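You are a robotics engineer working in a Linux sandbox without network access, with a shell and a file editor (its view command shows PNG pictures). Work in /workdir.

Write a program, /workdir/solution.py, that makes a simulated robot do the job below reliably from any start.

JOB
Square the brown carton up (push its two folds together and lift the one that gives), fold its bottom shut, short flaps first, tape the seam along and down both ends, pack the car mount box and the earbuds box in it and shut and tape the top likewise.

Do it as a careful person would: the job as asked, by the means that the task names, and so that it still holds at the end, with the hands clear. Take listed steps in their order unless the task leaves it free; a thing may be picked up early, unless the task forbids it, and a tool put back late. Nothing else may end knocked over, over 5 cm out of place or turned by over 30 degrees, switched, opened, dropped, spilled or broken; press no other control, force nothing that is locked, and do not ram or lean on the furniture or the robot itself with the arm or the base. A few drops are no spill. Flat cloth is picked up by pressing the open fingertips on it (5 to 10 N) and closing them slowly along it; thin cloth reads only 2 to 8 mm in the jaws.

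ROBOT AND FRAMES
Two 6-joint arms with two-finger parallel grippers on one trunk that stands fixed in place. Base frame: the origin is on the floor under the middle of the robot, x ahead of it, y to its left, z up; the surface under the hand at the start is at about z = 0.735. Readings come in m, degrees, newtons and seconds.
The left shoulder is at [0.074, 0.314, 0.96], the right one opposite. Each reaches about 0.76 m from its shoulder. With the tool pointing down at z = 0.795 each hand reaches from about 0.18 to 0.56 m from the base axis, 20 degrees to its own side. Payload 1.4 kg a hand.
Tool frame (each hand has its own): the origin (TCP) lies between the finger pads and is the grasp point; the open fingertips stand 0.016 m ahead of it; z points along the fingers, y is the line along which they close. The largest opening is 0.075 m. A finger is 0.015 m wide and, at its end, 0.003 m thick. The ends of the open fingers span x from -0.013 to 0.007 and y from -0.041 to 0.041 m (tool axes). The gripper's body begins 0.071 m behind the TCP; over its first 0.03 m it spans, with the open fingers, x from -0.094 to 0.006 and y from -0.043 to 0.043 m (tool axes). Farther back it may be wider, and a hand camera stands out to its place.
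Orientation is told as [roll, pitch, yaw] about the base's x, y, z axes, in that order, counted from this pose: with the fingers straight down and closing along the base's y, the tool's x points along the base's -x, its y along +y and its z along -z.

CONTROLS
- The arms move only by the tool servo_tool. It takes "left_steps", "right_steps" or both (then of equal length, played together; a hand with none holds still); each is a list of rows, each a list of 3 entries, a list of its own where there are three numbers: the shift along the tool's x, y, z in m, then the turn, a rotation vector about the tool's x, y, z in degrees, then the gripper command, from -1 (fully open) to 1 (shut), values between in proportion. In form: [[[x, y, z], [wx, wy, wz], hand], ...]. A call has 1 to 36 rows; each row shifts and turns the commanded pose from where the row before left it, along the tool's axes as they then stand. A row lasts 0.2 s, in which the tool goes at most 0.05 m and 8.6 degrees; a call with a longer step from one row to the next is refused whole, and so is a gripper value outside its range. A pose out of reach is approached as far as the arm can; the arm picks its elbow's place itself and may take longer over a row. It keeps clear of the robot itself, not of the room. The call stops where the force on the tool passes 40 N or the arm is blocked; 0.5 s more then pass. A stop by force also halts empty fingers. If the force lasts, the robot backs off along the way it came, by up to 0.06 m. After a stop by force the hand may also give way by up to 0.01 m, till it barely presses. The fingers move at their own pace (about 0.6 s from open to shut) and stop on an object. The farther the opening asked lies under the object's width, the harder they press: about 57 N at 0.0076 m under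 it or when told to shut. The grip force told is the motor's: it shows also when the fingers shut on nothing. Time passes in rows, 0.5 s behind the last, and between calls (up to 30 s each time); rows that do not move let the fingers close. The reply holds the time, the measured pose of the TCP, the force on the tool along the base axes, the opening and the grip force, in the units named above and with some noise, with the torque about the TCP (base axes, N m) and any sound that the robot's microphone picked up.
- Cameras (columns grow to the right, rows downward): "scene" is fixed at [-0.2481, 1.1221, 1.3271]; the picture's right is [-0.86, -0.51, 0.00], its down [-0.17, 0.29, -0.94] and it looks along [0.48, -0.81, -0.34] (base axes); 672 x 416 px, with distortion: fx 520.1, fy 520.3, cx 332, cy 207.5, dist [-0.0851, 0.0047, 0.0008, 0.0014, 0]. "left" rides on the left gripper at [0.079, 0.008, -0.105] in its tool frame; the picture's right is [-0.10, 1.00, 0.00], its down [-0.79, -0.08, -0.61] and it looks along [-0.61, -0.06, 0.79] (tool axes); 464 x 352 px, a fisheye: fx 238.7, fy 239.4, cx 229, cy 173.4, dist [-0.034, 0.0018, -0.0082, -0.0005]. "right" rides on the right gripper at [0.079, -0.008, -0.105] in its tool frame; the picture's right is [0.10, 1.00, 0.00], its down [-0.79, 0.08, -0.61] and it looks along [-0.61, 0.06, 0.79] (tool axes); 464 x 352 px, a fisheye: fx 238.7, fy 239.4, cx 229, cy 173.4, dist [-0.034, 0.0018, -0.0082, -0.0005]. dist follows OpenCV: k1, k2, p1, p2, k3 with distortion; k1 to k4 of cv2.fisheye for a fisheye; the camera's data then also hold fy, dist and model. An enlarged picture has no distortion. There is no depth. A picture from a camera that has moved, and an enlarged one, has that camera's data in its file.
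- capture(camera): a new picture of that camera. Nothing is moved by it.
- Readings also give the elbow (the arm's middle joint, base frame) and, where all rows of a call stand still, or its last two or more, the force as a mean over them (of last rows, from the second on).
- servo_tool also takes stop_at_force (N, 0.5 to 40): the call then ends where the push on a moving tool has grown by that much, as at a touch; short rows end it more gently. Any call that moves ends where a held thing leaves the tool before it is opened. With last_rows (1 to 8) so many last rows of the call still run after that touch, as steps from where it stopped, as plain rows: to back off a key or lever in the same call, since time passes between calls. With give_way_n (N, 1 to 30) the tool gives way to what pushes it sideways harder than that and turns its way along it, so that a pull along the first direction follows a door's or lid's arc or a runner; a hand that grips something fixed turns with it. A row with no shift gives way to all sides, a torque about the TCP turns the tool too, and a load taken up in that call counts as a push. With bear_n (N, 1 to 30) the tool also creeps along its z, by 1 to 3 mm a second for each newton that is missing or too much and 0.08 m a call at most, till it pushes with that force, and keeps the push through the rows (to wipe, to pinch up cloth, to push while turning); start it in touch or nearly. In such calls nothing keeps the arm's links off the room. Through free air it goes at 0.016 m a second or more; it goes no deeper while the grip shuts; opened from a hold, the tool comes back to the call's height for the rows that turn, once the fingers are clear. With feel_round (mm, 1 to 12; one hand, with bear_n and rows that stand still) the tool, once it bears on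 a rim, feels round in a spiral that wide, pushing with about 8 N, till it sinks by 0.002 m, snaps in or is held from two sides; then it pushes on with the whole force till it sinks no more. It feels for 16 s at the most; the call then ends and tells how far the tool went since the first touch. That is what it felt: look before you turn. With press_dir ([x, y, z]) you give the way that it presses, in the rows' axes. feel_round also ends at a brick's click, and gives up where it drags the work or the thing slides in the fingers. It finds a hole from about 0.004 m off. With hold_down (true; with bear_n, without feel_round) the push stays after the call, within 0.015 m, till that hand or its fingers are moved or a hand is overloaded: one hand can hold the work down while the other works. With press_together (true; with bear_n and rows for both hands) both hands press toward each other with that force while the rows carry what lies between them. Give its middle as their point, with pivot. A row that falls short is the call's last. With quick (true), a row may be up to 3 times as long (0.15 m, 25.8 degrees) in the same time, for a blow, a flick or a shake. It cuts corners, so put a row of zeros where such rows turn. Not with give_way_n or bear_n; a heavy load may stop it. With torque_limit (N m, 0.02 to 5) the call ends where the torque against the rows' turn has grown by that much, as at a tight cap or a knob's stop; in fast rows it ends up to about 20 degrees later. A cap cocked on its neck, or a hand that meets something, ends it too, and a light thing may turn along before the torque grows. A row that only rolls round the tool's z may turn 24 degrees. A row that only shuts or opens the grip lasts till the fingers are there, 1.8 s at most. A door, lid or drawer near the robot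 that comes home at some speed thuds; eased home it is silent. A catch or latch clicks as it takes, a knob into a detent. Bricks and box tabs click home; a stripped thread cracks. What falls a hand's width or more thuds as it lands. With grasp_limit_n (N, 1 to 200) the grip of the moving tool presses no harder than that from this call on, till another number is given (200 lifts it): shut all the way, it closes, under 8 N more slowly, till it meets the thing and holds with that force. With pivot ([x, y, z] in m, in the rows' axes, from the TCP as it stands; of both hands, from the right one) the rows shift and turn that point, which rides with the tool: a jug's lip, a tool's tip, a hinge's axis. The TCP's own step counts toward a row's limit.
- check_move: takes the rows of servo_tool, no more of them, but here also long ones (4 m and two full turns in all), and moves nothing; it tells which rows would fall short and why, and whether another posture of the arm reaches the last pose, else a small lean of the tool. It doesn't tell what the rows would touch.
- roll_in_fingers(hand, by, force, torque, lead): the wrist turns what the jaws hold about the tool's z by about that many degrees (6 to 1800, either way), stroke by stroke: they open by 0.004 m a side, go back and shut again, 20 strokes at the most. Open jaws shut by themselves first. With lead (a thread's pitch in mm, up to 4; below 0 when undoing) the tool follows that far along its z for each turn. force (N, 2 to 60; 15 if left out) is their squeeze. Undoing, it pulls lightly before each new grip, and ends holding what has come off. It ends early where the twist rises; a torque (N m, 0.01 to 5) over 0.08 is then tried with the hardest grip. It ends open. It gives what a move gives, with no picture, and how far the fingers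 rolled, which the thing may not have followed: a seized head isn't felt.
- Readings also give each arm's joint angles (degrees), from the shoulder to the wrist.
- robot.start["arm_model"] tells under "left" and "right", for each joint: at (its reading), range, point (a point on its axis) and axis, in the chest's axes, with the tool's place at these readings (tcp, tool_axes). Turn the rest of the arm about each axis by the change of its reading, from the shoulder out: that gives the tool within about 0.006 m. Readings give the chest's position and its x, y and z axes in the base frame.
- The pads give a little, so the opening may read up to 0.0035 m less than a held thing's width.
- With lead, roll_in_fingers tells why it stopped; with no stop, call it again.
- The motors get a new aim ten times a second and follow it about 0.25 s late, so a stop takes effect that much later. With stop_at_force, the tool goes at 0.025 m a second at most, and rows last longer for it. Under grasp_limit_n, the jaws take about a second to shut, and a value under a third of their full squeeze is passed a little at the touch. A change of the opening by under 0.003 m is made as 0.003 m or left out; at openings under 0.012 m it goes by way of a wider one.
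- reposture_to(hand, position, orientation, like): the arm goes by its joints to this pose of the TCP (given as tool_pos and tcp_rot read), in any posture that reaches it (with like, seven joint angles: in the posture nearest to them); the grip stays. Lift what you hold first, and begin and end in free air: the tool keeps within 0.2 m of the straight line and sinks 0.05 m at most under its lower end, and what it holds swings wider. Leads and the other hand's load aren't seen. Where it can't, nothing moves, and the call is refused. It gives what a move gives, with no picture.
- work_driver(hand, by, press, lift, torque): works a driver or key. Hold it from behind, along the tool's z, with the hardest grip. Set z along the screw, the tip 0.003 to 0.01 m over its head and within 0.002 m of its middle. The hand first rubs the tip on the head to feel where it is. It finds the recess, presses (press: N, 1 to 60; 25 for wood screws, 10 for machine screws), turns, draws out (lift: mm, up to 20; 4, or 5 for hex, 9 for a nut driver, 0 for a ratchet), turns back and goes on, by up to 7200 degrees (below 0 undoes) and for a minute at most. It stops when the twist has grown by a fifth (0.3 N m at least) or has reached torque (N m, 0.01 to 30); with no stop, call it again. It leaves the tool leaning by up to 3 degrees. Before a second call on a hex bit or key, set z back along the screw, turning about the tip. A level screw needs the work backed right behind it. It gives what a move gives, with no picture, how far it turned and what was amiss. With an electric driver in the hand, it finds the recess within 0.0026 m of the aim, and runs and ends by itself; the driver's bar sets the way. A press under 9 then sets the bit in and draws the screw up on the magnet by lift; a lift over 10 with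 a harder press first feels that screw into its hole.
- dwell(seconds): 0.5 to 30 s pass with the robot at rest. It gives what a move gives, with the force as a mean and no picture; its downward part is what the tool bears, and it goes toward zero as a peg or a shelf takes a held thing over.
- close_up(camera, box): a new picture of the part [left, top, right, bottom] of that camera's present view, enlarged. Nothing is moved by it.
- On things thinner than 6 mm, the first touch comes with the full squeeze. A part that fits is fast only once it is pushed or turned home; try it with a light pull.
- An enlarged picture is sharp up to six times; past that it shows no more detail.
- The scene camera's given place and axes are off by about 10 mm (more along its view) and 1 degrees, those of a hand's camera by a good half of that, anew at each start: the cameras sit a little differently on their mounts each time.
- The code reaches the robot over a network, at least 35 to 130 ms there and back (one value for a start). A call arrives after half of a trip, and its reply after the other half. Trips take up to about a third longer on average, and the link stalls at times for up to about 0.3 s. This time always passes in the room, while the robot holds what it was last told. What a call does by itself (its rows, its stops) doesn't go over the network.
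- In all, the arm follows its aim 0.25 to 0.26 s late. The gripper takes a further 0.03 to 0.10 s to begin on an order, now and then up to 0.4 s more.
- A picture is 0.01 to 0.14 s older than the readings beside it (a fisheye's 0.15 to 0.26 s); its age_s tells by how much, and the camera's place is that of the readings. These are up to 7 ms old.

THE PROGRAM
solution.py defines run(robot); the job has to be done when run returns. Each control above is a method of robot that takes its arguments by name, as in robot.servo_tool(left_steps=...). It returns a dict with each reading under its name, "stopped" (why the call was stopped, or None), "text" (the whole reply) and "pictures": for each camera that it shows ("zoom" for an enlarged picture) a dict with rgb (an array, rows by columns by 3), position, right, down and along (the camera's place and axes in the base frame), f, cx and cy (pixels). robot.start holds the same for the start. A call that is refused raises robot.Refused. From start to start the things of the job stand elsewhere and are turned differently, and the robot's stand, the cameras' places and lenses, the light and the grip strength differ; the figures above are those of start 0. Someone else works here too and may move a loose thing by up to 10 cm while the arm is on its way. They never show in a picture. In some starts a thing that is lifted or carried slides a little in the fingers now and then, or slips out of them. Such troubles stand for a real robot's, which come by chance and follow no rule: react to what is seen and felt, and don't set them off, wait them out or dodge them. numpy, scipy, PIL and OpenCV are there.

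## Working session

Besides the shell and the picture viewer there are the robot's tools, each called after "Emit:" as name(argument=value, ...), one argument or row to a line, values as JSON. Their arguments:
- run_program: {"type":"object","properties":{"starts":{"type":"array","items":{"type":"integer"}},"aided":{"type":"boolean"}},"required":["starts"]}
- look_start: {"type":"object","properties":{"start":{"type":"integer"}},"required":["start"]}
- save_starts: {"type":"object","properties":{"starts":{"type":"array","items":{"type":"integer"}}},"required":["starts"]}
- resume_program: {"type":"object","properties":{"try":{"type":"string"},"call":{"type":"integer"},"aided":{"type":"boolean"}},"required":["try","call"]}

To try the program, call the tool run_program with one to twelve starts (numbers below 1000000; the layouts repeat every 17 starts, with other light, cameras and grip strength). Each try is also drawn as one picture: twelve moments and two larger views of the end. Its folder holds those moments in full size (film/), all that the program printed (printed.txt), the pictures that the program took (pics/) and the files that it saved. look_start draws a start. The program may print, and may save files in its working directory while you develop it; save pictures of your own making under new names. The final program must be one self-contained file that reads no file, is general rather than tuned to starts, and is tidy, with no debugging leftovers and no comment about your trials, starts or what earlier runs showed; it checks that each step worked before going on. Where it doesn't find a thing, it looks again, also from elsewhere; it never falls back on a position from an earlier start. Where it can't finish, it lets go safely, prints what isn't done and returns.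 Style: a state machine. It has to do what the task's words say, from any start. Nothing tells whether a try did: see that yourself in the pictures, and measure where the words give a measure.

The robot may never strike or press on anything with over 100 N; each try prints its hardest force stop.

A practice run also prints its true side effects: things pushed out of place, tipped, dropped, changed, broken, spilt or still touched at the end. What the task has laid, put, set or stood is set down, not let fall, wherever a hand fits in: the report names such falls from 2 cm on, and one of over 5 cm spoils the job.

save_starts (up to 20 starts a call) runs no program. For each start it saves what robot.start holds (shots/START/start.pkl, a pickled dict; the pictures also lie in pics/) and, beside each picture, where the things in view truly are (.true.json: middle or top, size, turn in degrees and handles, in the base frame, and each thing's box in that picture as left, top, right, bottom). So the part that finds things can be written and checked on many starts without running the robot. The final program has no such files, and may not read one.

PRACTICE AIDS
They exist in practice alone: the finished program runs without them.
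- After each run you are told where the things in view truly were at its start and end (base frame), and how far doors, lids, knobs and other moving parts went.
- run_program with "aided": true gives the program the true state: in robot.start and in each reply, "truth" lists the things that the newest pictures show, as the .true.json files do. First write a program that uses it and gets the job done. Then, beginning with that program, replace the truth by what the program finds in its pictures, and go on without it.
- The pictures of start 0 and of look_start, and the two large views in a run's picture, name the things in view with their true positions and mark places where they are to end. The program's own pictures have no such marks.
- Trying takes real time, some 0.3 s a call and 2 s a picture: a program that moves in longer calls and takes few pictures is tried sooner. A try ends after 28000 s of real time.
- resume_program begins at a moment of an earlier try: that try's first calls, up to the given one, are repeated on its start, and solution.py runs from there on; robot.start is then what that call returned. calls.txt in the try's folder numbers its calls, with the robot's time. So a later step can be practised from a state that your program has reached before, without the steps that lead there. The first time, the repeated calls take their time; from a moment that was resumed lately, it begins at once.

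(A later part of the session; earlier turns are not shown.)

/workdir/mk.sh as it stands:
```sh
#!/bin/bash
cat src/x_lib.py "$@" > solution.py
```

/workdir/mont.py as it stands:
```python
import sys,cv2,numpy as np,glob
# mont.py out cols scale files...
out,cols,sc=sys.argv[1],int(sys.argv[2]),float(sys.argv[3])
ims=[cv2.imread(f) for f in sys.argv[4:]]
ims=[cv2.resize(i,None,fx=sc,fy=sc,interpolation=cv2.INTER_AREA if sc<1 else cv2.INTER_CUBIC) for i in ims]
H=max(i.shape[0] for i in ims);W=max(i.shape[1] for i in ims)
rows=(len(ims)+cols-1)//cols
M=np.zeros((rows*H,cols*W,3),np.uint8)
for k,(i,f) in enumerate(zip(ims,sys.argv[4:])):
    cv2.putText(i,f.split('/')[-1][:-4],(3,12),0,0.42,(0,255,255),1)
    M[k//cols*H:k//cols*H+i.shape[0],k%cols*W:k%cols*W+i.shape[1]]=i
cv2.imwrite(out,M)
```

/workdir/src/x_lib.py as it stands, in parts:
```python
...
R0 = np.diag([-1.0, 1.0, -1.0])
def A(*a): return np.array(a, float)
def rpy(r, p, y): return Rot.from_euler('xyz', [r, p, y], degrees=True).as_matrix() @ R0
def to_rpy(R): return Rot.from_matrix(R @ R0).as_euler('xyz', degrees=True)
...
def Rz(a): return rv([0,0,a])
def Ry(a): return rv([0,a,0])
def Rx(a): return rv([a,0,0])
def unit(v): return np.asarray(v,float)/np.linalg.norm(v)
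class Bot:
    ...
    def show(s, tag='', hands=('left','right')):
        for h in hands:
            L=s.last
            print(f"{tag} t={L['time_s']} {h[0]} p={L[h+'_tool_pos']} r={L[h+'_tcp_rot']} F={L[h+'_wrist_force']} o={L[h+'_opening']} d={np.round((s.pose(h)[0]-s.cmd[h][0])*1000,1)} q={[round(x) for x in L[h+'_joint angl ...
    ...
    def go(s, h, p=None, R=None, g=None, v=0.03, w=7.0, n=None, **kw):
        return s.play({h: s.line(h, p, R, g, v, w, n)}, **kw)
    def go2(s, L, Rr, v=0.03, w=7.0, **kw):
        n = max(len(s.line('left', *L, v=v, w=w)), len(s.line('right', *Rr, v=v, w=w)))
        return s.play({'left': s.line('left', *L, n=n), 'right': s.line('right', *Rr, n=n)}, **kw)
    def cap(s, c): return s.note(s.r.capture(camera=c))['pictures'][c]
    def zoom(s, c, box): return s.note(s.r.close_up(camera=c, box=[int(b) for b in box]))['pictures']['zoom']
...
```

View /workdir/v/a.png

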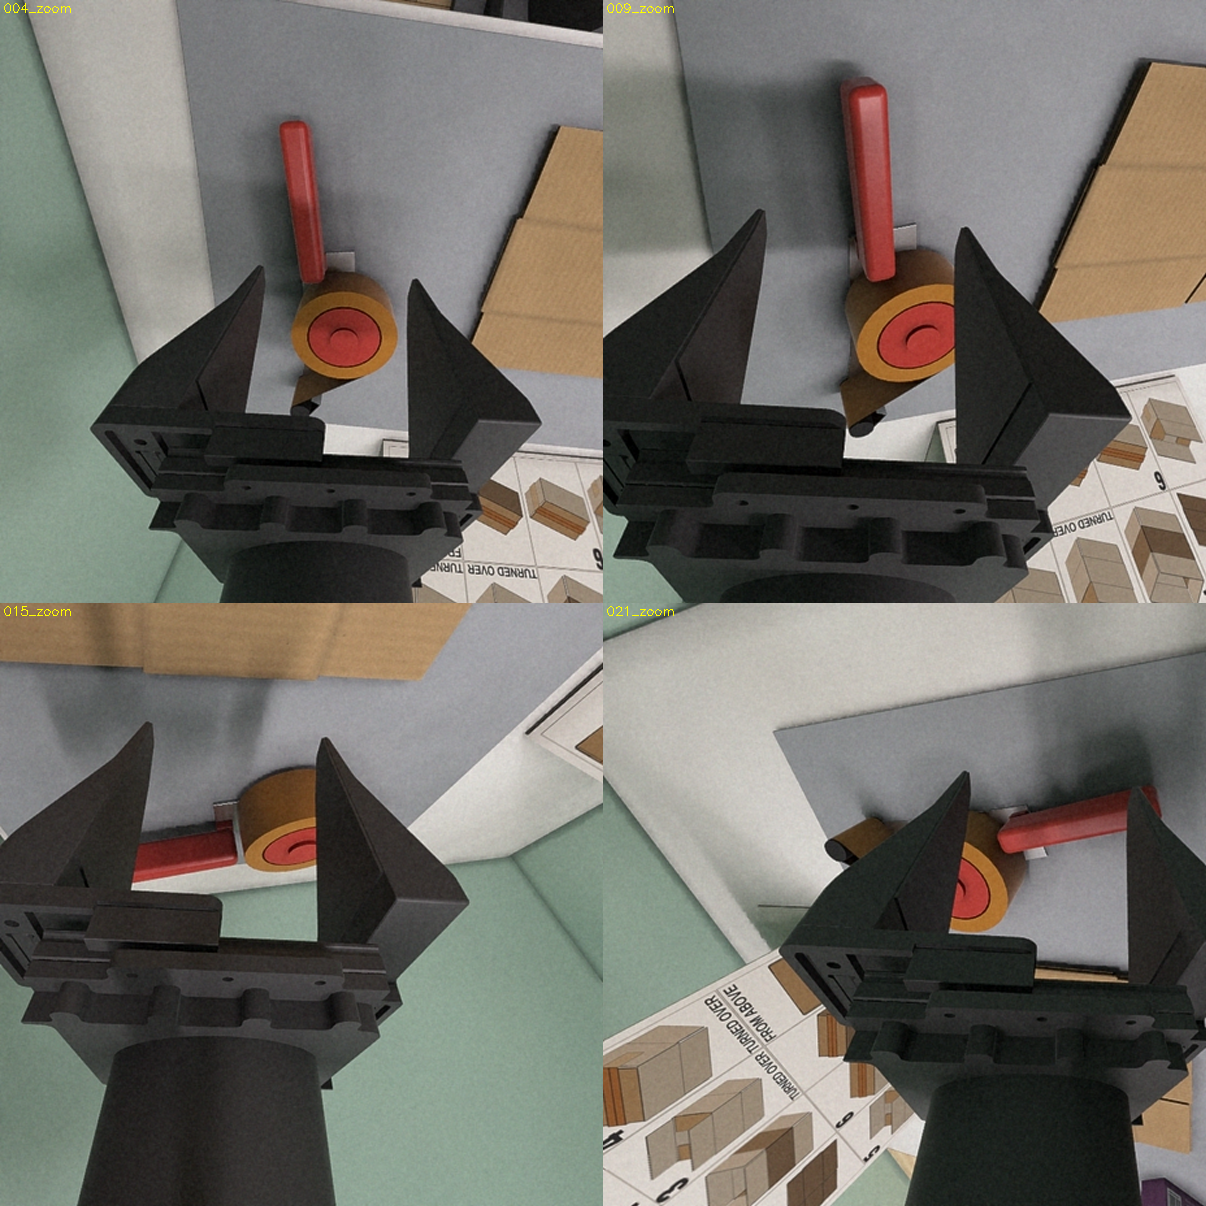

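```bash
cd /workdir && cat > src/e1.py <<'E'
def run(robot):
    b = Bot(robot)
    sc=robot.start['pictures']['scene']
    if sc['position'][2]>1.7: box=[365,20,515,120]
    else: box=[300,165,440,225]
    b.zoom('scene',box)
    if sc['position'][2]>1.7: b.zoom('scene',[380,25,460,80]);b.zoom('scene',[420,70,500,120])
    else: b.zoom('scene',[310,175,375,215])
E
./mk.sh src/e1.py
```

```text
(no output)
```

Emit:
run_program(
  starts=[15,16],
)

```text
start 15: the program ran to its end; ended at 0 s after 3 calls; force stops 0; side effects: none; picture: runs/004_start15/film.png
truly, at the start (base frame, m): brown carton middle [0.418, -0.184, 0.743], turned -80.0 degrees; car mount box middle [0.355, 0.022, 0.765], turned 37.0 degrees; brown carton inside top [0.374, -0.191, 0.819], turned -80.0 degrees; earbuds box middle [0.466, 0.079, 0.757], turned 21.0 degrees; brown carton front bottom flap middle [0.331, -0.199, 0.743], turned to 0.0 degrees (shut 90.0, open 0.0); brown carton left bottom flap middle [0.329, -0.163, 0.749], turned to 0.0 degrees (shut 90.0, open 0.0); brown carton back bottom flap middle [0.356, -0.347, 0.752], turned to 0.0 degrees (shut 90.0, open 0.0); brown carton left wall middle [0.413, -0.149, 0.749], turned to 2.0 degrees (shut 90.0, open 0.0); packing board middle [0.445, -0.228, 0.738], turned -90.0 degrees; brown carton back wall middle [0.443, -0.332, 0.752], turned to 178.0 degrees (shut 90.0, open 0.0); brown carton front top flap middle [0.506, -0.169, 0.743], turned to 0.0 degrees (shut 90.0, open 0.0); brown carton left top flap middle [0.496, -0.135, 0.749], turned to 0.0 degrees (shut 90.0, open 0.0); brown carton back top flap middle [0.531, -0.317, 0.752], turned to 0.0 degrees (shut 90.0, open 0.0); short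 pink lead middle [0.469, 0.588, 0.737]; narrow pink plug middle [0.552, 0.569, 0.739], turned -90.0 degrees; short blue lead middle [0.469, 0.673, 0.737]
truly, at the end (base frame, m): brown carton middle [0.418, -0.184, 0.743], turned -80.0 degrees; car mount box middle [0.355, 0.022, 0.765], turned 37.0 degrees; brown carton inside top [0.374, -0.191, 0.819], turned -80.0 degrees; earbuds box middle [0.466, 0.079, 0.757], turned 21.0 degrees; brown carton front bottom flap middle [0.331, -0.199, 0.743], turned to 0.0 degrees (shut 90.0, open 0.0); brown carton left bottom flap middle [0.329, -0.163, 0.749], turned to 0.0 degrees (shut 90.0, open 0.0); brown carton back bottom flap middle [0.356, -0.347, 0.752], turned to 0.0 degrees (shut 90.0, open 0.0); brown carton left wall middle [0.413, -0.149, 0.749], turned to 2.0 degrees (shut 90.0, open 0.0); packing board middle [0.445, -0.228, 0.738], turned -90.0 degrees; brown carton back wall middle [0.443, -0.332, 0.752], turned to 178.0 degrees (shut 90.0, open 0.0); brown carton front top flap middle [0.506, -0.169, 0.743], turned to 0.0 degrees (shut 90.0, open 0.0); brown carton left top flap middle [0.496, -0.135, 0.749], turned to 0.0 degrees (shut 90.0, open 0.0); brown carton back top flap middle [0.531, -0.317, 0.752], turned to 0.0 degrees (shut 90.0, open 0.0); short pink lead middle [0.469, 0.588, 0.737]; narrow pink plug middle [0.552, 0.569, 0.739], turned -90.0 degrees; short blue lead middle [0.469, 0.673, 0.737]
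truly, parts that move: brown carton front bottom flap turns from 90 (shut) to 0 (open) degrees: 0 at the start, 0 to 0 on the way, 0 at the end; brown carton left bottom flap turns from 90 (shut) to 0 (open) degrees: 0 at the start, 0 to 0 on the way, 0 at the end; brown carton back bottom flap turns from 90 (shut) to 0 (open) degrees: 0 at the start, 0 to 0 on the way, 0 at the end; brown carton left wall turns from 90 (shut) to 0 (open) degrees: 2 at the start, 2 to 2 on the way, 2 at the end; brown carton back wall turns from 90 (shut) to 0 (open) degrees: 178 at the start, 178 to 178 on the way, 178 at the end; brown carton front top flap turns from 90 (shut) to 0 (open) degrees: 0 at the start, 0 to 0 on the way, 0 at the end; brown carton left top flap turns from 90 (shut) to 0 (open) degrees: 0 at the start, 0 to 0 on the way, 0 at the end; brown carton back top flap turns from 90 (shut) to 0 (open) degrees: 0 at the start, 0 to 0 on the way, 0 at the end

start 16: the program ran to its end; ended at 0 s after 2 calls; force stops 0; side effects: none; picture: runs/004_start16/film.png
truly, at the start (base frame, m): brown carton middle [0.378, -0.056, 0.743], turned -30.0 degrees; car mount box middle [0.293, 0.186, 0.765], turned 4.0 degrees; brown carton inside top [0.356, -0.095, 0.819], turned -30.0 degrees; earbuds box middle [0.478, 0.186, 0.757], turned -22.0 degrees; red tape gun middle [0.42, -0.529, 0.77], turned 10.0 degrees; short pink lead middle [0.468, 0.638, 0.737]; brown carton back bottom flap middle [0.464, -0.208, 0.752], turned to 0.0 degrees (shut 90.0, open 0.0); short blue lead middle [0.468, 0.723, 0.737]; narrow pink plug middle [0.552, 0.619, 0.739], turned -90.0 degrees; packing board middle [0.425, -0.178, 0.738], turned -90.0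 degrees; brown carton right bottom flap middle [0.497, -0.222, 0.745], turned to -0.0 degrees (shut 90.0, open 0.0); brown carton front bottom flap middle [0.334, -0.134, 0.743], turned to 0.0 degrees (shut 90.0, open 0.0); brown carton left bottom flap middle [0.305, -0.113, 0.749], turned to 0.0 degrees (shut 90.0, open 0.0); wide pink plug middle [0.551, 0.659, 0.739], turned -90.0 degrees; narrow blue plug middle [0.552, 0.704, 0.739], turned -90.0 degrees
truly, at the end (base frame, m): brown carton middle [0.378, -0.056, 0.743], turned -30.0 degrees; car mount box middle [0.293, 0.186, 0.765], turned 4.0 degrees; brown carton inside top [0.356, -0.095, 0.819], turned -30.0 degrees; earbuds box middle [0.478, 0.186, 0.757], turned -22.0 degrees; red tape gun middle [0.42, -0.529, 0.77], turned 10.0 degrees; short pink lead middle [0.468, 0.638, 0.737]; brown carton back bottom flap middle [0.464, -0.208, 0.752], turned to 0.0 degrees (shut 90.0, open 0.0); short blue lead middle [0.468, 0.723, 0.737]; narrow pink plug middle [0.552, 0.619, 0.739], turned -90.0 degrees; packing board middle [0.425, -0.178, 0.738], turned -90.0 degrees; brown carton right bottom flap middle [0.497, -0.222, 0.745], turned to -0.0 degrees (shut 90.0, open 0.0); brown carton front bottom flap middle [0.334, -0.134, 0.743], turned to 0.0 degrees (shut 90.0, open 0.0); brown carton left bottom flap middle [0.305, -0.113, 0.749], turned to 0.0 degrees (shut 90.0, open 0.0); wide pink plug middle [0.551, 0.659, 0.739], turned -90.0 degrees; narrow blue plug middle [0.552, 0.704, 0.739], turned -90.0 degrees
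truly, parts that move: brown carton back bottom flap turns from 90 (shut) to 0 (open) degrees: 0 at the start, 0 to 0 on the way, 0 at the end; brown carton right bottom flap turns from 90 (shut) to 0 (open) degrees: -0 at the start, -0 to -0 on the way, -0 at the end; brown carton front bottom flap turns from 90 (shut) to 0 (open) degrees: 0 at the start, 0 to 0 on the way, 0 at the end; brown carton left bottom flap turns from 90 (shut) to 0 (open) degrees: 0 at the start, 0 to 0 on the way, 0 at the end
```

```bash
cd /workdir && python3 mont.py v/a.png 2 1.2 runs/*_start15/pics/*zoom.png runs/*_start16/pics/*zoom.png
```

```text
(no output)
```

View /workdir/v/a.png

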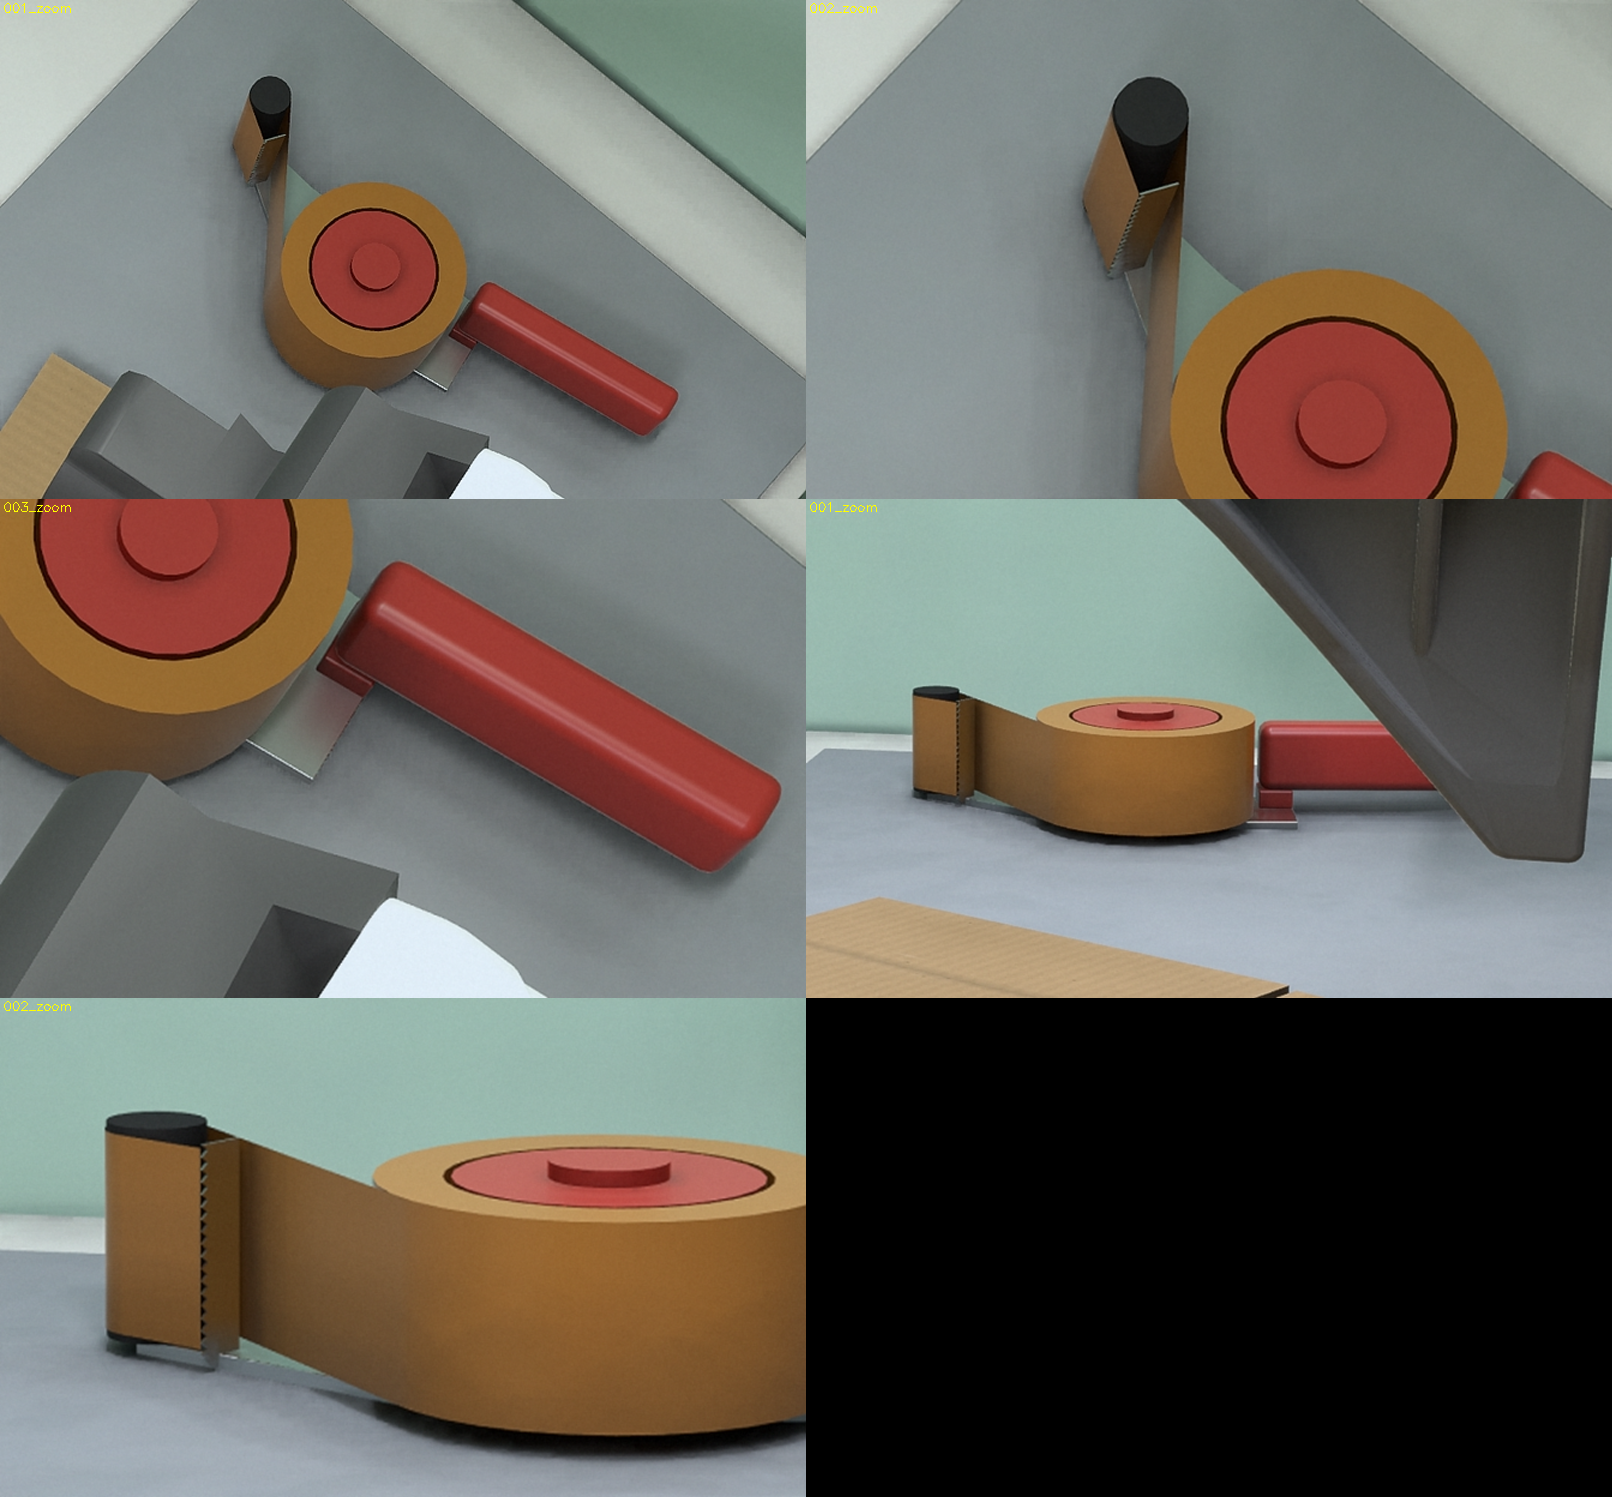

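```bash
cd /workdir && cat > /tmp/m.py <<'E'
import json,numpy as np,pickle
np.set_printoptions(precision=4,suppress=True,linewidth=160)
def bp(c,u,v,z):
    d=np.array(c['along'])+np.array(c['right'])*(u-c['cx'])/c['f']+np.array(c['down'])*(v-c['cy'])/c['f']
    p=np.array(c['position']);return p+d*(z-p[2])/d[2]
cs=[json.load(open(f'runs/004_start15/pics/00{i}_zoom.json')) for i in (1,2,3)]
def P(i,u,v,z):
    ox,oy=[(0,0),(806,0),(0,499)][i]
    return bp(cs[i],(u-ox)/1.2,(v-oy)/1.2,z)
pts={'roller':P(1,1151,111,.797),'rollerL':P(1,1113,111,.797),'rollerR':P(1,1189,111,.797),'blade':P(1,1140,194,.795),'bladeback':P(1,1178,184,.795),
'hub':P(1,1342,421,.799),'rollC':P(1,1339,427,.794),'rollL':P(1,1171,427,.794),'rollR':P(1,1507,427,.794),'redL':P(1,1226,427,.794),'redR':P(1,1452,427,.794),
'h_a':P(2,398,558,.785),'h_b':P(2,786,783,.785),'h_c':P(2,742,838,.785),'h_d':P(2,358,612,.785),'h_e':P(2,710,875,.755),'plate1':P(2,312,778,.743),'plate2':P(2,248,742,.743),'plate3':P(2,368,688,.743),'plate4':P(1,1127,275,.743),'plate5':P(1,1183,238,.743),'plate6':P(1,1243,290,.743),'plate7':P(1,1146,335,.743),'tapeR':P(1,1188,115,.795),'tapeT':P(1,1171,410,.794)}
ax=pts['h_a']-pts['h_b'];a=np.arctan2(ax[1],ax[0]);print(np.degrees(a))
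R=np.array([[np.cos(a),np.sin(a)],[-np.sin(a),np.cos(a)]])
hc=(pts['h_a']+pts['h_b']+pts['h_c']+pts['h_d'])/4
print(hc)
for k,v in pts.items(): print(k,R@(v-hc)[:2]*1000)
# arm model at zero
from scipy.spatial.transform import Rotation as Rot
for s in (0,5):
  d=pickle.load(open(f'shots/{s}/start.pkl','rb'))
  for h in ('left','right'):
    m=d['arm_model'][h];pt=np.array(m['point']);axs=np.array(m['axis']);tcp=np.array(m['tcp']);T=np.array(m['tool_axes']).T
    ref=[0,0,0,90,90,90,0]
    for j in range(7):
        if j==2: continue
        r=Rot.from_rotvec(axs[j]*np.radians(ref[j]-m['at'][j])).as_matrix()
        pt[j+1:]=(pt[j+1:]-pt[j])@r.T+pt[j];axs[j+1:]=axs[j+1:]@r.T;tcp=r@(tcp-pt[j])+pt[j];T=r@T
    print(h);print(np.hstack([pt,axs]));print(tcp,T.ravel())
E
python3 /tmp/m.py
```

```text
10.234913170017203
[ 0.3651 -0.5707  0.785 ]
roller [223.4757 -33.9721]
rollerL [233.6173 -27.6057]
rollerR [213.334  -40.3386]
blade [212.4534  -9.3243]
bladeback [204.0307 -18.5728]
hub [120.5632  24.3887]
rollC [120.5106  23.7724]
rollL [164.9108  51.6446]
rollR [76.1104 -4.0998]
redL [150.375   42.5198]
redR [90.6462  5.025 ]
h_a [ 61.5016 -10.1508]
h_b [-63.5999 -10.1508]
h_c [-60.9849  10.4962]
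h_d [63.0832  9.8055]
h_e [-63.0275   7.9919]
plate1 [47.9639 37.2282]
plate2 [69.2898 37.6193]
plate3 [47.832   4.5919]
plate4 [207.8341 -13.5253]
plate5 [198.7889 -34.5264]
plate6 [172.7838 -29.3291]
plate7 [191.8538   1.1943]
tapeR [213.1582 -40.2622]
tapeT [167.76    46.8162]
left
[[ 0.06    0.3    -0.0409  0.      0.     -1.    ]
 [ 0.0799  0.3     0.      0.      1.      0.    ]
 [ 0.0799  0.3     0.      0.      0.      0.    ]
 [ 0.08    0.3     0.264   0.      1.     -0.    ]
 [ 0.325   0.3     0.324   0.      1.     -0.    ]
 [ 0.3645  0.3     0.25    1.     -0.      0.    ]
 [ 0.325   0.3     0.2147 -0.     -0.0001  1.    ]]
[0.281  0.3    0.0837] [-1.      0.      0.      0.0001  1.      0.0001 -0.0001  0.0001 -1.    ]
right
[[ 0.06   -0.3    -0.0409  0.      0.      1.    ]
 [ 0.08   -0.3     0.     -0.0001  1.      0.    ]
 [ 0.08   -0.3     0.      0.      0.      0.    ]
 [ 0.08   -0.3     0.264  -0.0001  1.      0.    ]
 [ 0.325  -0.2999  0.3239 -0.0001  1.      0.    ]
 [ 0.3645 -0.3     0.25   -1.     -0.0001  0.0001]
 [ 0.325  -0.3001  0.2146 -0.0001  0.     -1.    ]]
[ 0.281  -0.3     0.0837] [-1.      0.     -0.0001  0.      1.      0.      0.0001  0.     -1.    ]
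left
[[ 0.06    0.3    -0.0409  0.      0.     -1.    ]
 [ 0.08    0.3     0.      0.      1.      0.    ]
 [ 0.08    0.3     0.      0.      0.      0.    ]
 [ 0.08    0.3     0.264   0.      1.     -0.    ]
 [ 0.325   0.3     0.324   0.      1.      0.    ]
 [ 0.3645  0.3     0.25    1.     -0.      0.    ]
 [ 0.3251  0.3     0.2147  0.      0.      1.    ]]
[0.281  0.3    0.0837] [-1.     -0.     -0.      0.      1.     -0.      0.     -0.0001 -1.    ]
right
[[ 0.06   -0.3    -0.0409  0.      0.      1.    ]
 [ 0.08   -0.3    -0.      0.      1.      0.    ]
 [ 0.08   -0.3    -0.      0.      0.      0.    ]
 [ 0.08   -0.3     0.264   0.      1.      0.    ]
 [ 0.3251 -0.3     0.3239  0.      1.      0.    ]
 [ 0.3646 -0.3     0.25   -1.      0.      0.0002]
 [ 0.325  -0.3001  0.2147 -0.0001  0.0001 -1.    ]]
[ 0.281  -0.3     0.0837] [-1.     -0.     -0.0001  0.      1.      0.0001  0.0001  0.0001 -1.    ]
```

```bash
cd /workdir && cat >> src/x_lib.py <<'E'
QLO = A(-148,-88,2,-88,2,-118); QHI = A(173,118,175,88,178,118)
def ik(h, p, R):
    """joint angles (deg) and margin to the limits (deg; negative: out of reach)"""
    sg = 1.0 if h == 'right' else -1.0
    W = p + R @ A(-0.044, 0, -0.1663) - A(0.06, -0.3*sg, 0.96)
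    az = np.arctan2(W[1], W[0]); Rl = Rz(-np.degrees(az)) @ R
    z = Rl[:, 2]
    pit = np.arctan2(-z[0], -z[2]); rol = np.arcsin(np.clip(z[1], -1, 1))
    M = (Ry(np.degrees(pit)) @ Rx(np.degrees(rol))).T @ Rl @ R0
    yw = np.degrees(np.arctan2(M[1, 0], M[0, 0]))
    r = np.hypot(W[0], W[1]) - 0.02 + 0.074*np.sin(pit); hz = W[2] + 0.074*np.cos(pit)
    l1, l2, off = 0.264, np.hypot(0.245, 0.06), np.degrees(np.arctan2(0.06, 0.245))
    c = (r*r + hz*hz - l1*l1 - l2*l2) / (2*l1*l2)
    e = np.arccos(np.clip(c, -1, 1))
    q2 = np.degrees(np.arctan2(r, hz) - np.arctan2(l2*np.sin(e), l1 + l2*np.cos(e)))
    q3 = np.degrees(e) + off
    q = A(sg*np.degrees(az), q2, q3, np.degrees(pit) + 180 - q2 - q3, 90 - sg*np.degrees(rol), -sg*yw)
    m = min((q - QLO).min(), (QHI - q).min(), np.degrees(e) - 12 if c < 1 else -12 - 100*(c - 1))
    return q, m
E
cat > /tmp/m.py <<'E'
exec(open('src/x_lib.py').read())
import pickle,json
for s in (0,5):
    d=pickle.load(open(f'shots/{s}/start.pkl','rb'))
    for h in ('left','right'):
        print(ik(h,np.array(d[h+'_tool_pos']),rpy(*d[h+'_tcp_rot'])),d[h+'_joint angles'])
print(ik('right',A(0.4226, -0.263, 0.8202),rpy(7.3, -11.3, -87.8)),[4, 23, 0, 114, 36, 102, 91])
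# reach with the tool down
for z in (0.76,0.85,0.92,0.96,1.0):
    print(z,[round(r,2) for r in np.arange(0.1,0.7,0.02) if ik('right',A(0.06+r,-0.3,z),rpy(0,0,0))[1]>2][::1][-1:])
for pit in (0,-15,-30,-45,-60,-75,-90):
    print(pit,[(z,[round(r,2) for r in np.arange(0.1,0.9,0.01) if ik('right',A(0.06+r,-0.3,z),rpy(0,pit,0))[1]>2]) and (z,)+tuple(np.array([round(r,2) for r in np.arange(0.1,0.9,0.01) if ik('right',A(0.06+r,-0.3,z),rpy(0,pit,0))[1]>2] or [0])[[0,-1]].tolist()) for z in (0.76,0.85,0.92,1.0,1.1)])
# stand
def ray(c,u,v):
    K=np.array([[c['f'],0,c['cx']],[0,c['fy'],c['cy']],[0,0,1]])
    x,y=cv2.undistortPoints(np.array([[[u,v]]],float),K,np.array(c['dist']))[0,0]
    return np.array(c['position']),unit(np.array(c['along'])+x*np.array(c['right'])+y*np.array(c['down']))
def tri(obs):
    Am=np.zeros((3,3));b=np.zeros(3)
    for s,u,v in obs:
        p,d=ray(json.load(open(f'shots/{s}/pics/000_scene.json')),u,v);M=np.eye(3)-np.outer(d,d);Am+=M;b+=M@p
    return np.linalg.solve(Am,b)
print('stand left front top',tri([(0,330,303),(2,1810-1344,290),(4,1026-672,712-416),(10,833-672,343)]))
print('stand left front bottom',tri([(0,331,338),(4,1028-672,740-416)]))
E
python3 /tmp/m.py
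```

```text
(array([-45.914 ,  22.8193,  82.3732,  73.6623,  91.2605, -45.6281]), np.float64(14.337665320294093)) [-45.9, 22.8, 0.0, 82.4, 73.6, 91.3, -45.6]
(array([-23.2478,   6.1771, 104.3612,  69.5896,  91.2464, -22.7521]), np.float64(18.410376039775898)) [-23.3, 6.2, 0.0, 104.3, 69.6, 91.2, -22.8]
(array([-21.537 ,   6.5272, 103.9513,  70.1275,  91.2011, -21.2385]), np.float64(17.872455012758564)) [-21.5, 6.5, 0.0, 104.0, 70.1, 91.2, -21.3]
(array([ 1.0949,  8.3462, 92.7377, 78.1067, 89.5154,  1.0948]), np.float64(9.893321987959169)) [1.1, 8.4, 0.0, 92.7, 78.2, 89.5, 1.1]
(array([  4.244 ,  23.0247, 114.1625,  35.7767, 101.4648,  90.6136]), np.float64(27.386390897217183)) [4, 23, 0, 114, 36, 102, 91]
0.76 [np.float64(0.48)]
0.85 [np.float64(0.46)]
0.92 [np.float64(0.42)]
0.96 [np.float64(0.38)]
1.0 [np.float64(0.32)]
0 [(0.76, 0.1, 0.48), (0.85, 0.1, 0.47), (0.92, 0.1, 0.43), (1.0, 0.11, 0.33), (1.1, 0, 0)]
-15 [(0.76, 0.13, 0.55), (0.85, 0.1, 0.53), (0.92, 0.1, 0.5), (1.0, 0.1, 0.46), (1.1, 0, 0)]
-30 [(0.76, 0.2, 0.61), (0.85, 0.1, 0.6), (0.92, 0.1, 0.57), (1.0, 0.1, 0.53), (1.1, 0.14, 0.45)]
-45 [(0.76, 0.26, 0.67), (0.85, 0.19, 0.66), (0.92, 0.11, 0.64), (1.0, 0.1, 0.61), (1.1, 0.1, 0.54)]
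-60 [(0.76, 0.32, 0.71), (0.85, 0.29, 0.71), (0.92, 0.18, 0.7), (1.0, 0.13, 0.67), (1.1, 0.13, 0.62)]
-75 [(0.76, 0.47, 0.74), (0.85, 0.35, 0.75), (0.92, 0.31, 0.74), (1.0, 0.2, 0.73), (1.1, 0.15, 0.69)]
-90 [(0.76, 0.59, 0.74), (0.85, 0.54, 0.76), (0.92, 0.44, 0.77), (1.0, 0.31, 0.76), (1.1, 0.19, 0.73)]
stand left front top [0.1538 0.4251 0.8743]
stand left front bottom [0.1477 0.4627 0.8035]
```

```bash
cd /workdir && cat >> src/x_lib.py <<'E'
def st(b, tag='', cam='scene'):
    if cam: b.cap(cam)
    T = b.truth; c = T.get('brown carton')
    ab = lambda n: ''.join(w[0] for w in n.split()[:2]) if not n.startswith('back') else 'k'+n.split()[1][0]
    print(tag, 'carton', c['centre'], c['yaw'], c['tilt'], ' '.join(f"{ab(n)}={t['now']:.0f}" for n, t in sorted(T.items()) if 'now' in t))
def chk(h, p, R):
    q, m = ik(h, np.array(p, float), R)
    if m < 1: print('!! reach', h, np.round(p, 3), to_rpy(R), np.round(q), round(m, 1))
_line = Bot.line
def line2(s, h, *a, **k):
    L = _line(s, h, *a, **k); chk(h, *L[-1][:2]); return L
Bot.line = line2
E
cat > src/e2.py <<'E'
def run(robot):
    b = Bot(robot)
    RL=rpy(-32,0,0); RR=rpy(15,0,0)
    b.go2((A(0.435,0.125,0.86),RL,1),(A(0.435,-0.295,0.86),RR,1)); b.show('above')
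    b.go2((A(0.435,0.125,0.775),RL,1),(A(0.435,-0.295,0.775),RR,1)); b.show('near')
    for z in (0.765,0.76,0.755,0.75):
        b.go2((A(0.435,0.125,z),RL,1),(A(0.435,-0.295,z),RR,1),v=0.005); b.show('z%.3f'%z)
    st(b)
    for d in (0.015,0.022,0.03):
        b.go2((A(0.435,0.125-d,0.752),RL,1),(A(0.435,-0.295+d,0.752),RR,1),v=0.005); b.show('in'); st(b)
E
./mk.sh src/e2.py
```

```text
(no output)
```

Emit:
run_program(
  starts=[0],
  aided=true,
)

```text
start 0: the program ran to its end; ended at 14 s after 13 calls; force stops 0; side effects: parcel board is still touched; carton left is still touched; carton right is still touched; picture: runs/005_start0/film.png
truly, at the start (base frame, m): brown carton middle [0.435, -0.01, 0.743], turned -90.0 degrees; car mount box middle [0.335, 0.272, 0.765], turned -138.0 degrees; brown carton inside top [0.39, -0.01, 0.819], turned -90.0 degrees; earbuds box middle [0.555, 0.281, 0.757], turned 176.0 degrees; red tape gun middle [0.479, -0.436, 0.77], turned 10.0 degrees; brown carton right bottom flap middle [0.35, -0.196, 0.745], turned to -0.0 degrees (shut 90.0, open 0.0); brown carton back bottom flap middle [0.346, -0.16, 0.752], turned to 0.0 degrees (shut 90.0, open 0.0); short pink lead middle [0.519, 0.688, 0.737]; brown carton back wall middle [0.435, -0.16, 0.752], turned to 178.0 degrees (shut 90.0, open 0.0); short blue lead middle [0.519, 0.773, 0.737]; narrow pink plug middle [0.602, 0.669, 0.739], turned -90.0 degrees; brown carton back top flap middle [0.524, -0.16, 0.752], turned to 0.0 degrees (shut 90.0, open 0.0); wide pink plug middle [0.601, 0.709, 0.739], turned -90.0 degrees; short white lead middle [0.519, 0.858, 0.737]; narrow blue plug middle [0.602, 0.754, 0.739], turned -90.0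 degrees; wide blue plug middle [0.601, 0.794, 0.739], turned -90.0 degrees
truly, at the end (base frame, m): brown carton middle [0.435, -0.012, 0.743], turned -90.0 degrees; car mount box middle [0.335, 0.272, 0.765], turned -138.0 degrees; brown carton inside top [0.39, -0.012, 0.819], turned -90.0 degrees; earbuds box middle [0.555, 0.281, 0.757], turned 176.0 degrees; brown carton right wall middle [0.435, -0.197, 0.745], turned to 2.0 degrees (shut 90.0, open 0.0); brown carton left wall middle [0.435, 0.023, 0.749], turned to 2.0 degrees (shut 90.0, open 0.0); brown carton back wall middle [0.435, -0.162, 0.752], turned to 178.0 degrees (shut 90.0, open 0.0); brown carton left top flap middle [0.52, 0.023, 0.749], turned to 0.0 degrees (shut 90.0, open 0.0); brown carton left bottom flap middle [0.35, 0.023, 0.749], turned to 0.0 degrees (shut 90.0, open 0.0); brown carton right bottom flap middle [0.35, -0.197, 0.745], turned to -0.0 degrees (shut 90.0, open 0.0); brown carton back top flap middle [0.524, -0.162, 0.752], turned to 0.0 degrees (shut 90.0, open 0.0); brown carton back bottom flap middle [0.346, -0.162, 0.752], turned to 0.0 degrees (shut 90.0, open 0.0); brown carton front top flap middle [0.523, -0.012, 0.743], turned to 0.0 degrees (shut 90.0, open 0.0); brown carton front bottom flap middle [0.346, -0.012, 0.743], turned to 0.0 degrees (shut 90.0, open 0.0); red tape gun middle [0.479, -0.436, 0.77], turned 10.0 degrees; packing board middle [0.485, -0.085, 0.738], turned -90.0 degrees
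truly, parts that move: brown carton right bottom flap turns from 90 (shut) to 0 (open) degrees: -0 at the start, -0 to -0 on the way, -0 at the end; brown carton back bottom flap turns from 90 (shut) to 0 (open) degrees: 0 at the start, 0 to 0 on the way, 0 at the end; brown carton back wall turns from 90 (shut) to 0 (open) degrees: 178 at the start, 178 to 178 on the way, 178 at the end; brown carton back top flap turns from 90 (shut) to 0 (open) degrees: 0 at the start, 0 to 0 on the way, 0 at the end; brown carton left wall turns from 90 (shut) to 0 (open) degrees: 2 at the start, 2 to 2 on the way, 2 at the end; brown carton left bottom flap turns from 90 (shut) to 0 (open) degrees: 0 at the start, 0 to 0 on the way, 0 at the end; brown carton left top flap turns from 90 (shut) to 0 (open) degrees: 0 at the start, 0 to 0 on the way, 0 at the end; brown carton front bottom flap turns from 90 (shut) to 0 (open) degrees: 0 at the start, 0 to 0 on the way, 0 at the end
6, 0.7819] r=[-31.5, -0.9, -0.3] F=[-0.2, 0.3, 1.7] o=0.0 d=[0.9 2.6 6.9] q=[12, 46, 0, 93, 33, 59, 13] 
near t=5.2 r p=[0.438, -0.298, 0.7808] r=[14.5, -0.6, 0.1] F=[-0.1, 0.5, 1.7] o=0.0 d=[ 3.  -3.   5.8] q=[-5, 45, 0, 90, 46, 76, -6] 
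z0.765 t=6.5 l p=[0.4356, 0.1274, 0.7696] r=[-31.4, -0.5, -0.3] F=[-0.2, 0.3, 0.3] o=0.0 d=[0.6 2.4 4.6] q=[12, 48, 0, 93, 32, 59, 13] 
z0.765 t=6.5 r p=[0.4383, -0.2979, 0.7725] r=[14.5, -0.6, 0.1] F=[0.7, -0.6, 0.8] o=0.0 d=[ 3.3 -2.9  7.5] q=[-5, 46, 0, 90, 45, 76, -6] 
z0.760 t=7.5 l p=[0.4348, 0.1276, 0.7646] r=[-31.4, -0.3, -0.3] F=[-2.2, 0.3, 1.5] o=0.0 d=[-0.2  2.6  4.6] q=[12, 49, 0, 93, 32, 59, 13] 
z0.760 t=7.5 r p=[0.4382, -0.2969, 0.7661] r=[14.5, -0.5, 0.2] F=[3.0, -1.6, 1.2] o=0.0 d=[ 3.2 -1.9  6.1] q=[-5, 47, 0, 90, 44, 76, -6] 
z0.755 t=8.6 l p=[0.4359, 0.1273, 0.7609] r=[-31.4, -0.6, -0.3] F=[0.0, 0.9, 1.6] o=0.0 d=[0.9 2.3 5.9] q=[12, 49, 0, 93, 31, 59, 13] 
z0.755 t=8.6 r p=[0.4378, -0.2971, 0.7613] r=[14.5, -0.5, 0.2] F=[-0.9, -0.2, 0.7] o=0.0 d=[ 2.8 -2.1  6.3] q=[-5, 48, 0, 90, 43, 76, -6] 
z0.750 t=9.6 l p=[0.435, 0.1274, 0.7556] r=[-31.4, -0.3, -0.3] F=[-1.1, -0.2, 1.2] o=0.0 d=[0.  2.4 5.6] q=[12, 50, 0, 93, 30, 59, 13] 
z0.750 t=9.6 r p=[0.4383, -0.297, 0.7579] r=[14.5, -0.7, 0.2] F=[-0.2, -0.4, 2.7] o=0.0 d=[ 3.3 -2.   7.9] q=[-5, 48, 0, 90, 42, 76, -6] 
 carton [0.435, -0.01, 0.743] -90.0 0 kb=0 kt=0 kw=178 fb=0 ft=0 lb=0 lt=0 lw=2 rb=-0
in t=11.2 l p=[0.4325, 0.1142, 0.7556] r=[-31.6, 0.0, -0.3] F=[-3.5, 1.4, 1.5] o=0.0 d=[-2.5  4.2  3.6] q=[13, 50, 0, 93, 29, 59, 15] 
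in t=11.2 r p=[0.4386, -0.2915, 0.7579] r=[13.7, -0.5, -0.1] F=[1.8, -3.5, 3.9] o=0.0 d=[  3.6 -11.5   5.9] q=[-4, 48, 0, 91, 42, 76, -4] 
 carton [0.435, -0.01, 0.743] -90.0 0 kb=0 kt=0 kw=178 fb=0 ft=0 lb=0 lt=0 lw=2 rb=-0
in t=12.3 l p=[0.4326, 0.1074, 0.7563] r=[-31.7, 0.1, -0.4] F=[-3.2, 0.6, 0.8] o=0.0 d=[-2.4  4.4  4.3] q=[14, 50, 0, 92, 29, 59, 16] 
in t=12.3 r p=[0.4391, -0.2883, 0.7579] r=[13.0, -0.5, -0.1] F=[3.1, -4.4, 3.9] o=0.0 d=[  4.1 -15.3   5.9] q=[-4, 48, 0, 91, 42, 77, -4] 
 carton [0.435, -0.01, 0.743] -90.0 0 kb=0 kt=0 kw=178 fb=0 ft=0 lb=0 lt=0 lw=2 rb=-0
in t=13.5 l p=[0.4332, 0.1006, 0.7562] r=[-31.8, 0.2, 0.0] F=[-1.8, 2.6, 1.3] o=0.0 d=[-1.8  5.6  4.2] q=[15, 50, 0, 92, 29, 59, 18] 
in t=13.5 r p=[0.4394, -0.2744, 0.7576] r=[12.9, -0.8, 0.3] F=[3.5, -2.8, 3.2] o=0.0 d=[ 4.4 -9.4  5.6] q=[-2, 47, 0, 91, 41, 77, -2] 
 carton [0.435, -0.012, 0.743] -90.0 0 kb=0 kt=0 kw=178 fb=0 ft=0 lb=0 lt=0 lw=2 rb=-0
```

```bash
cd /workdir && cat > src/e2.py <<'E'
def run(robot):
    b = Bot(robot)
    RL=rpy(-32,0,0); RR=rpy(15,0,0)
    b.go2((A(0.435,0.125,0.86),RL,1),(A(0.435,-0.295,0.86),RR,1))
    b.go2((A(0.435,0.125,0.775),RL,1),(A(0.435,-0.295,0.775),RR,1))
    b.go2((A(0.435,0.125,0.749),RL,1),(A(0.435,-0.295,0.753),RR,1),v=0.005)
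    b.go2((A(0.435,0.095,0.749),RL,1),(A(0.435,-0.265,0.753),RR,1),v=0.005)
    for a,push in ((0,0.015),(8,0.015),(16,0.015),(30,0.015),(50,0.015),(70,0.015),(90,0.015),(110,0.015),(125,0.015)):
        t=np.radians(a)
        p=A(0.435,-0.12-0.15*np.cos(t)+push+0.005,0.753+0.15*np.sin(t)-min(0.015,a*0.001))
        b.go2((A(0.435,0.09,0.749),rpy(-32-max(0,a-80)*0.7,0,0),1),(p,RR,1),v=0.008); b.show('a%d'%a); st(b)
    b.go('right',p+A(0,-0.12,0.03)); st(b)
    b.go('left',A(0.435,0.18,0.8)); st(b)
    robot.dwell(seconds=10); st(b)
E
./mk.sh src/e2.py
```

```text
(no output)
```

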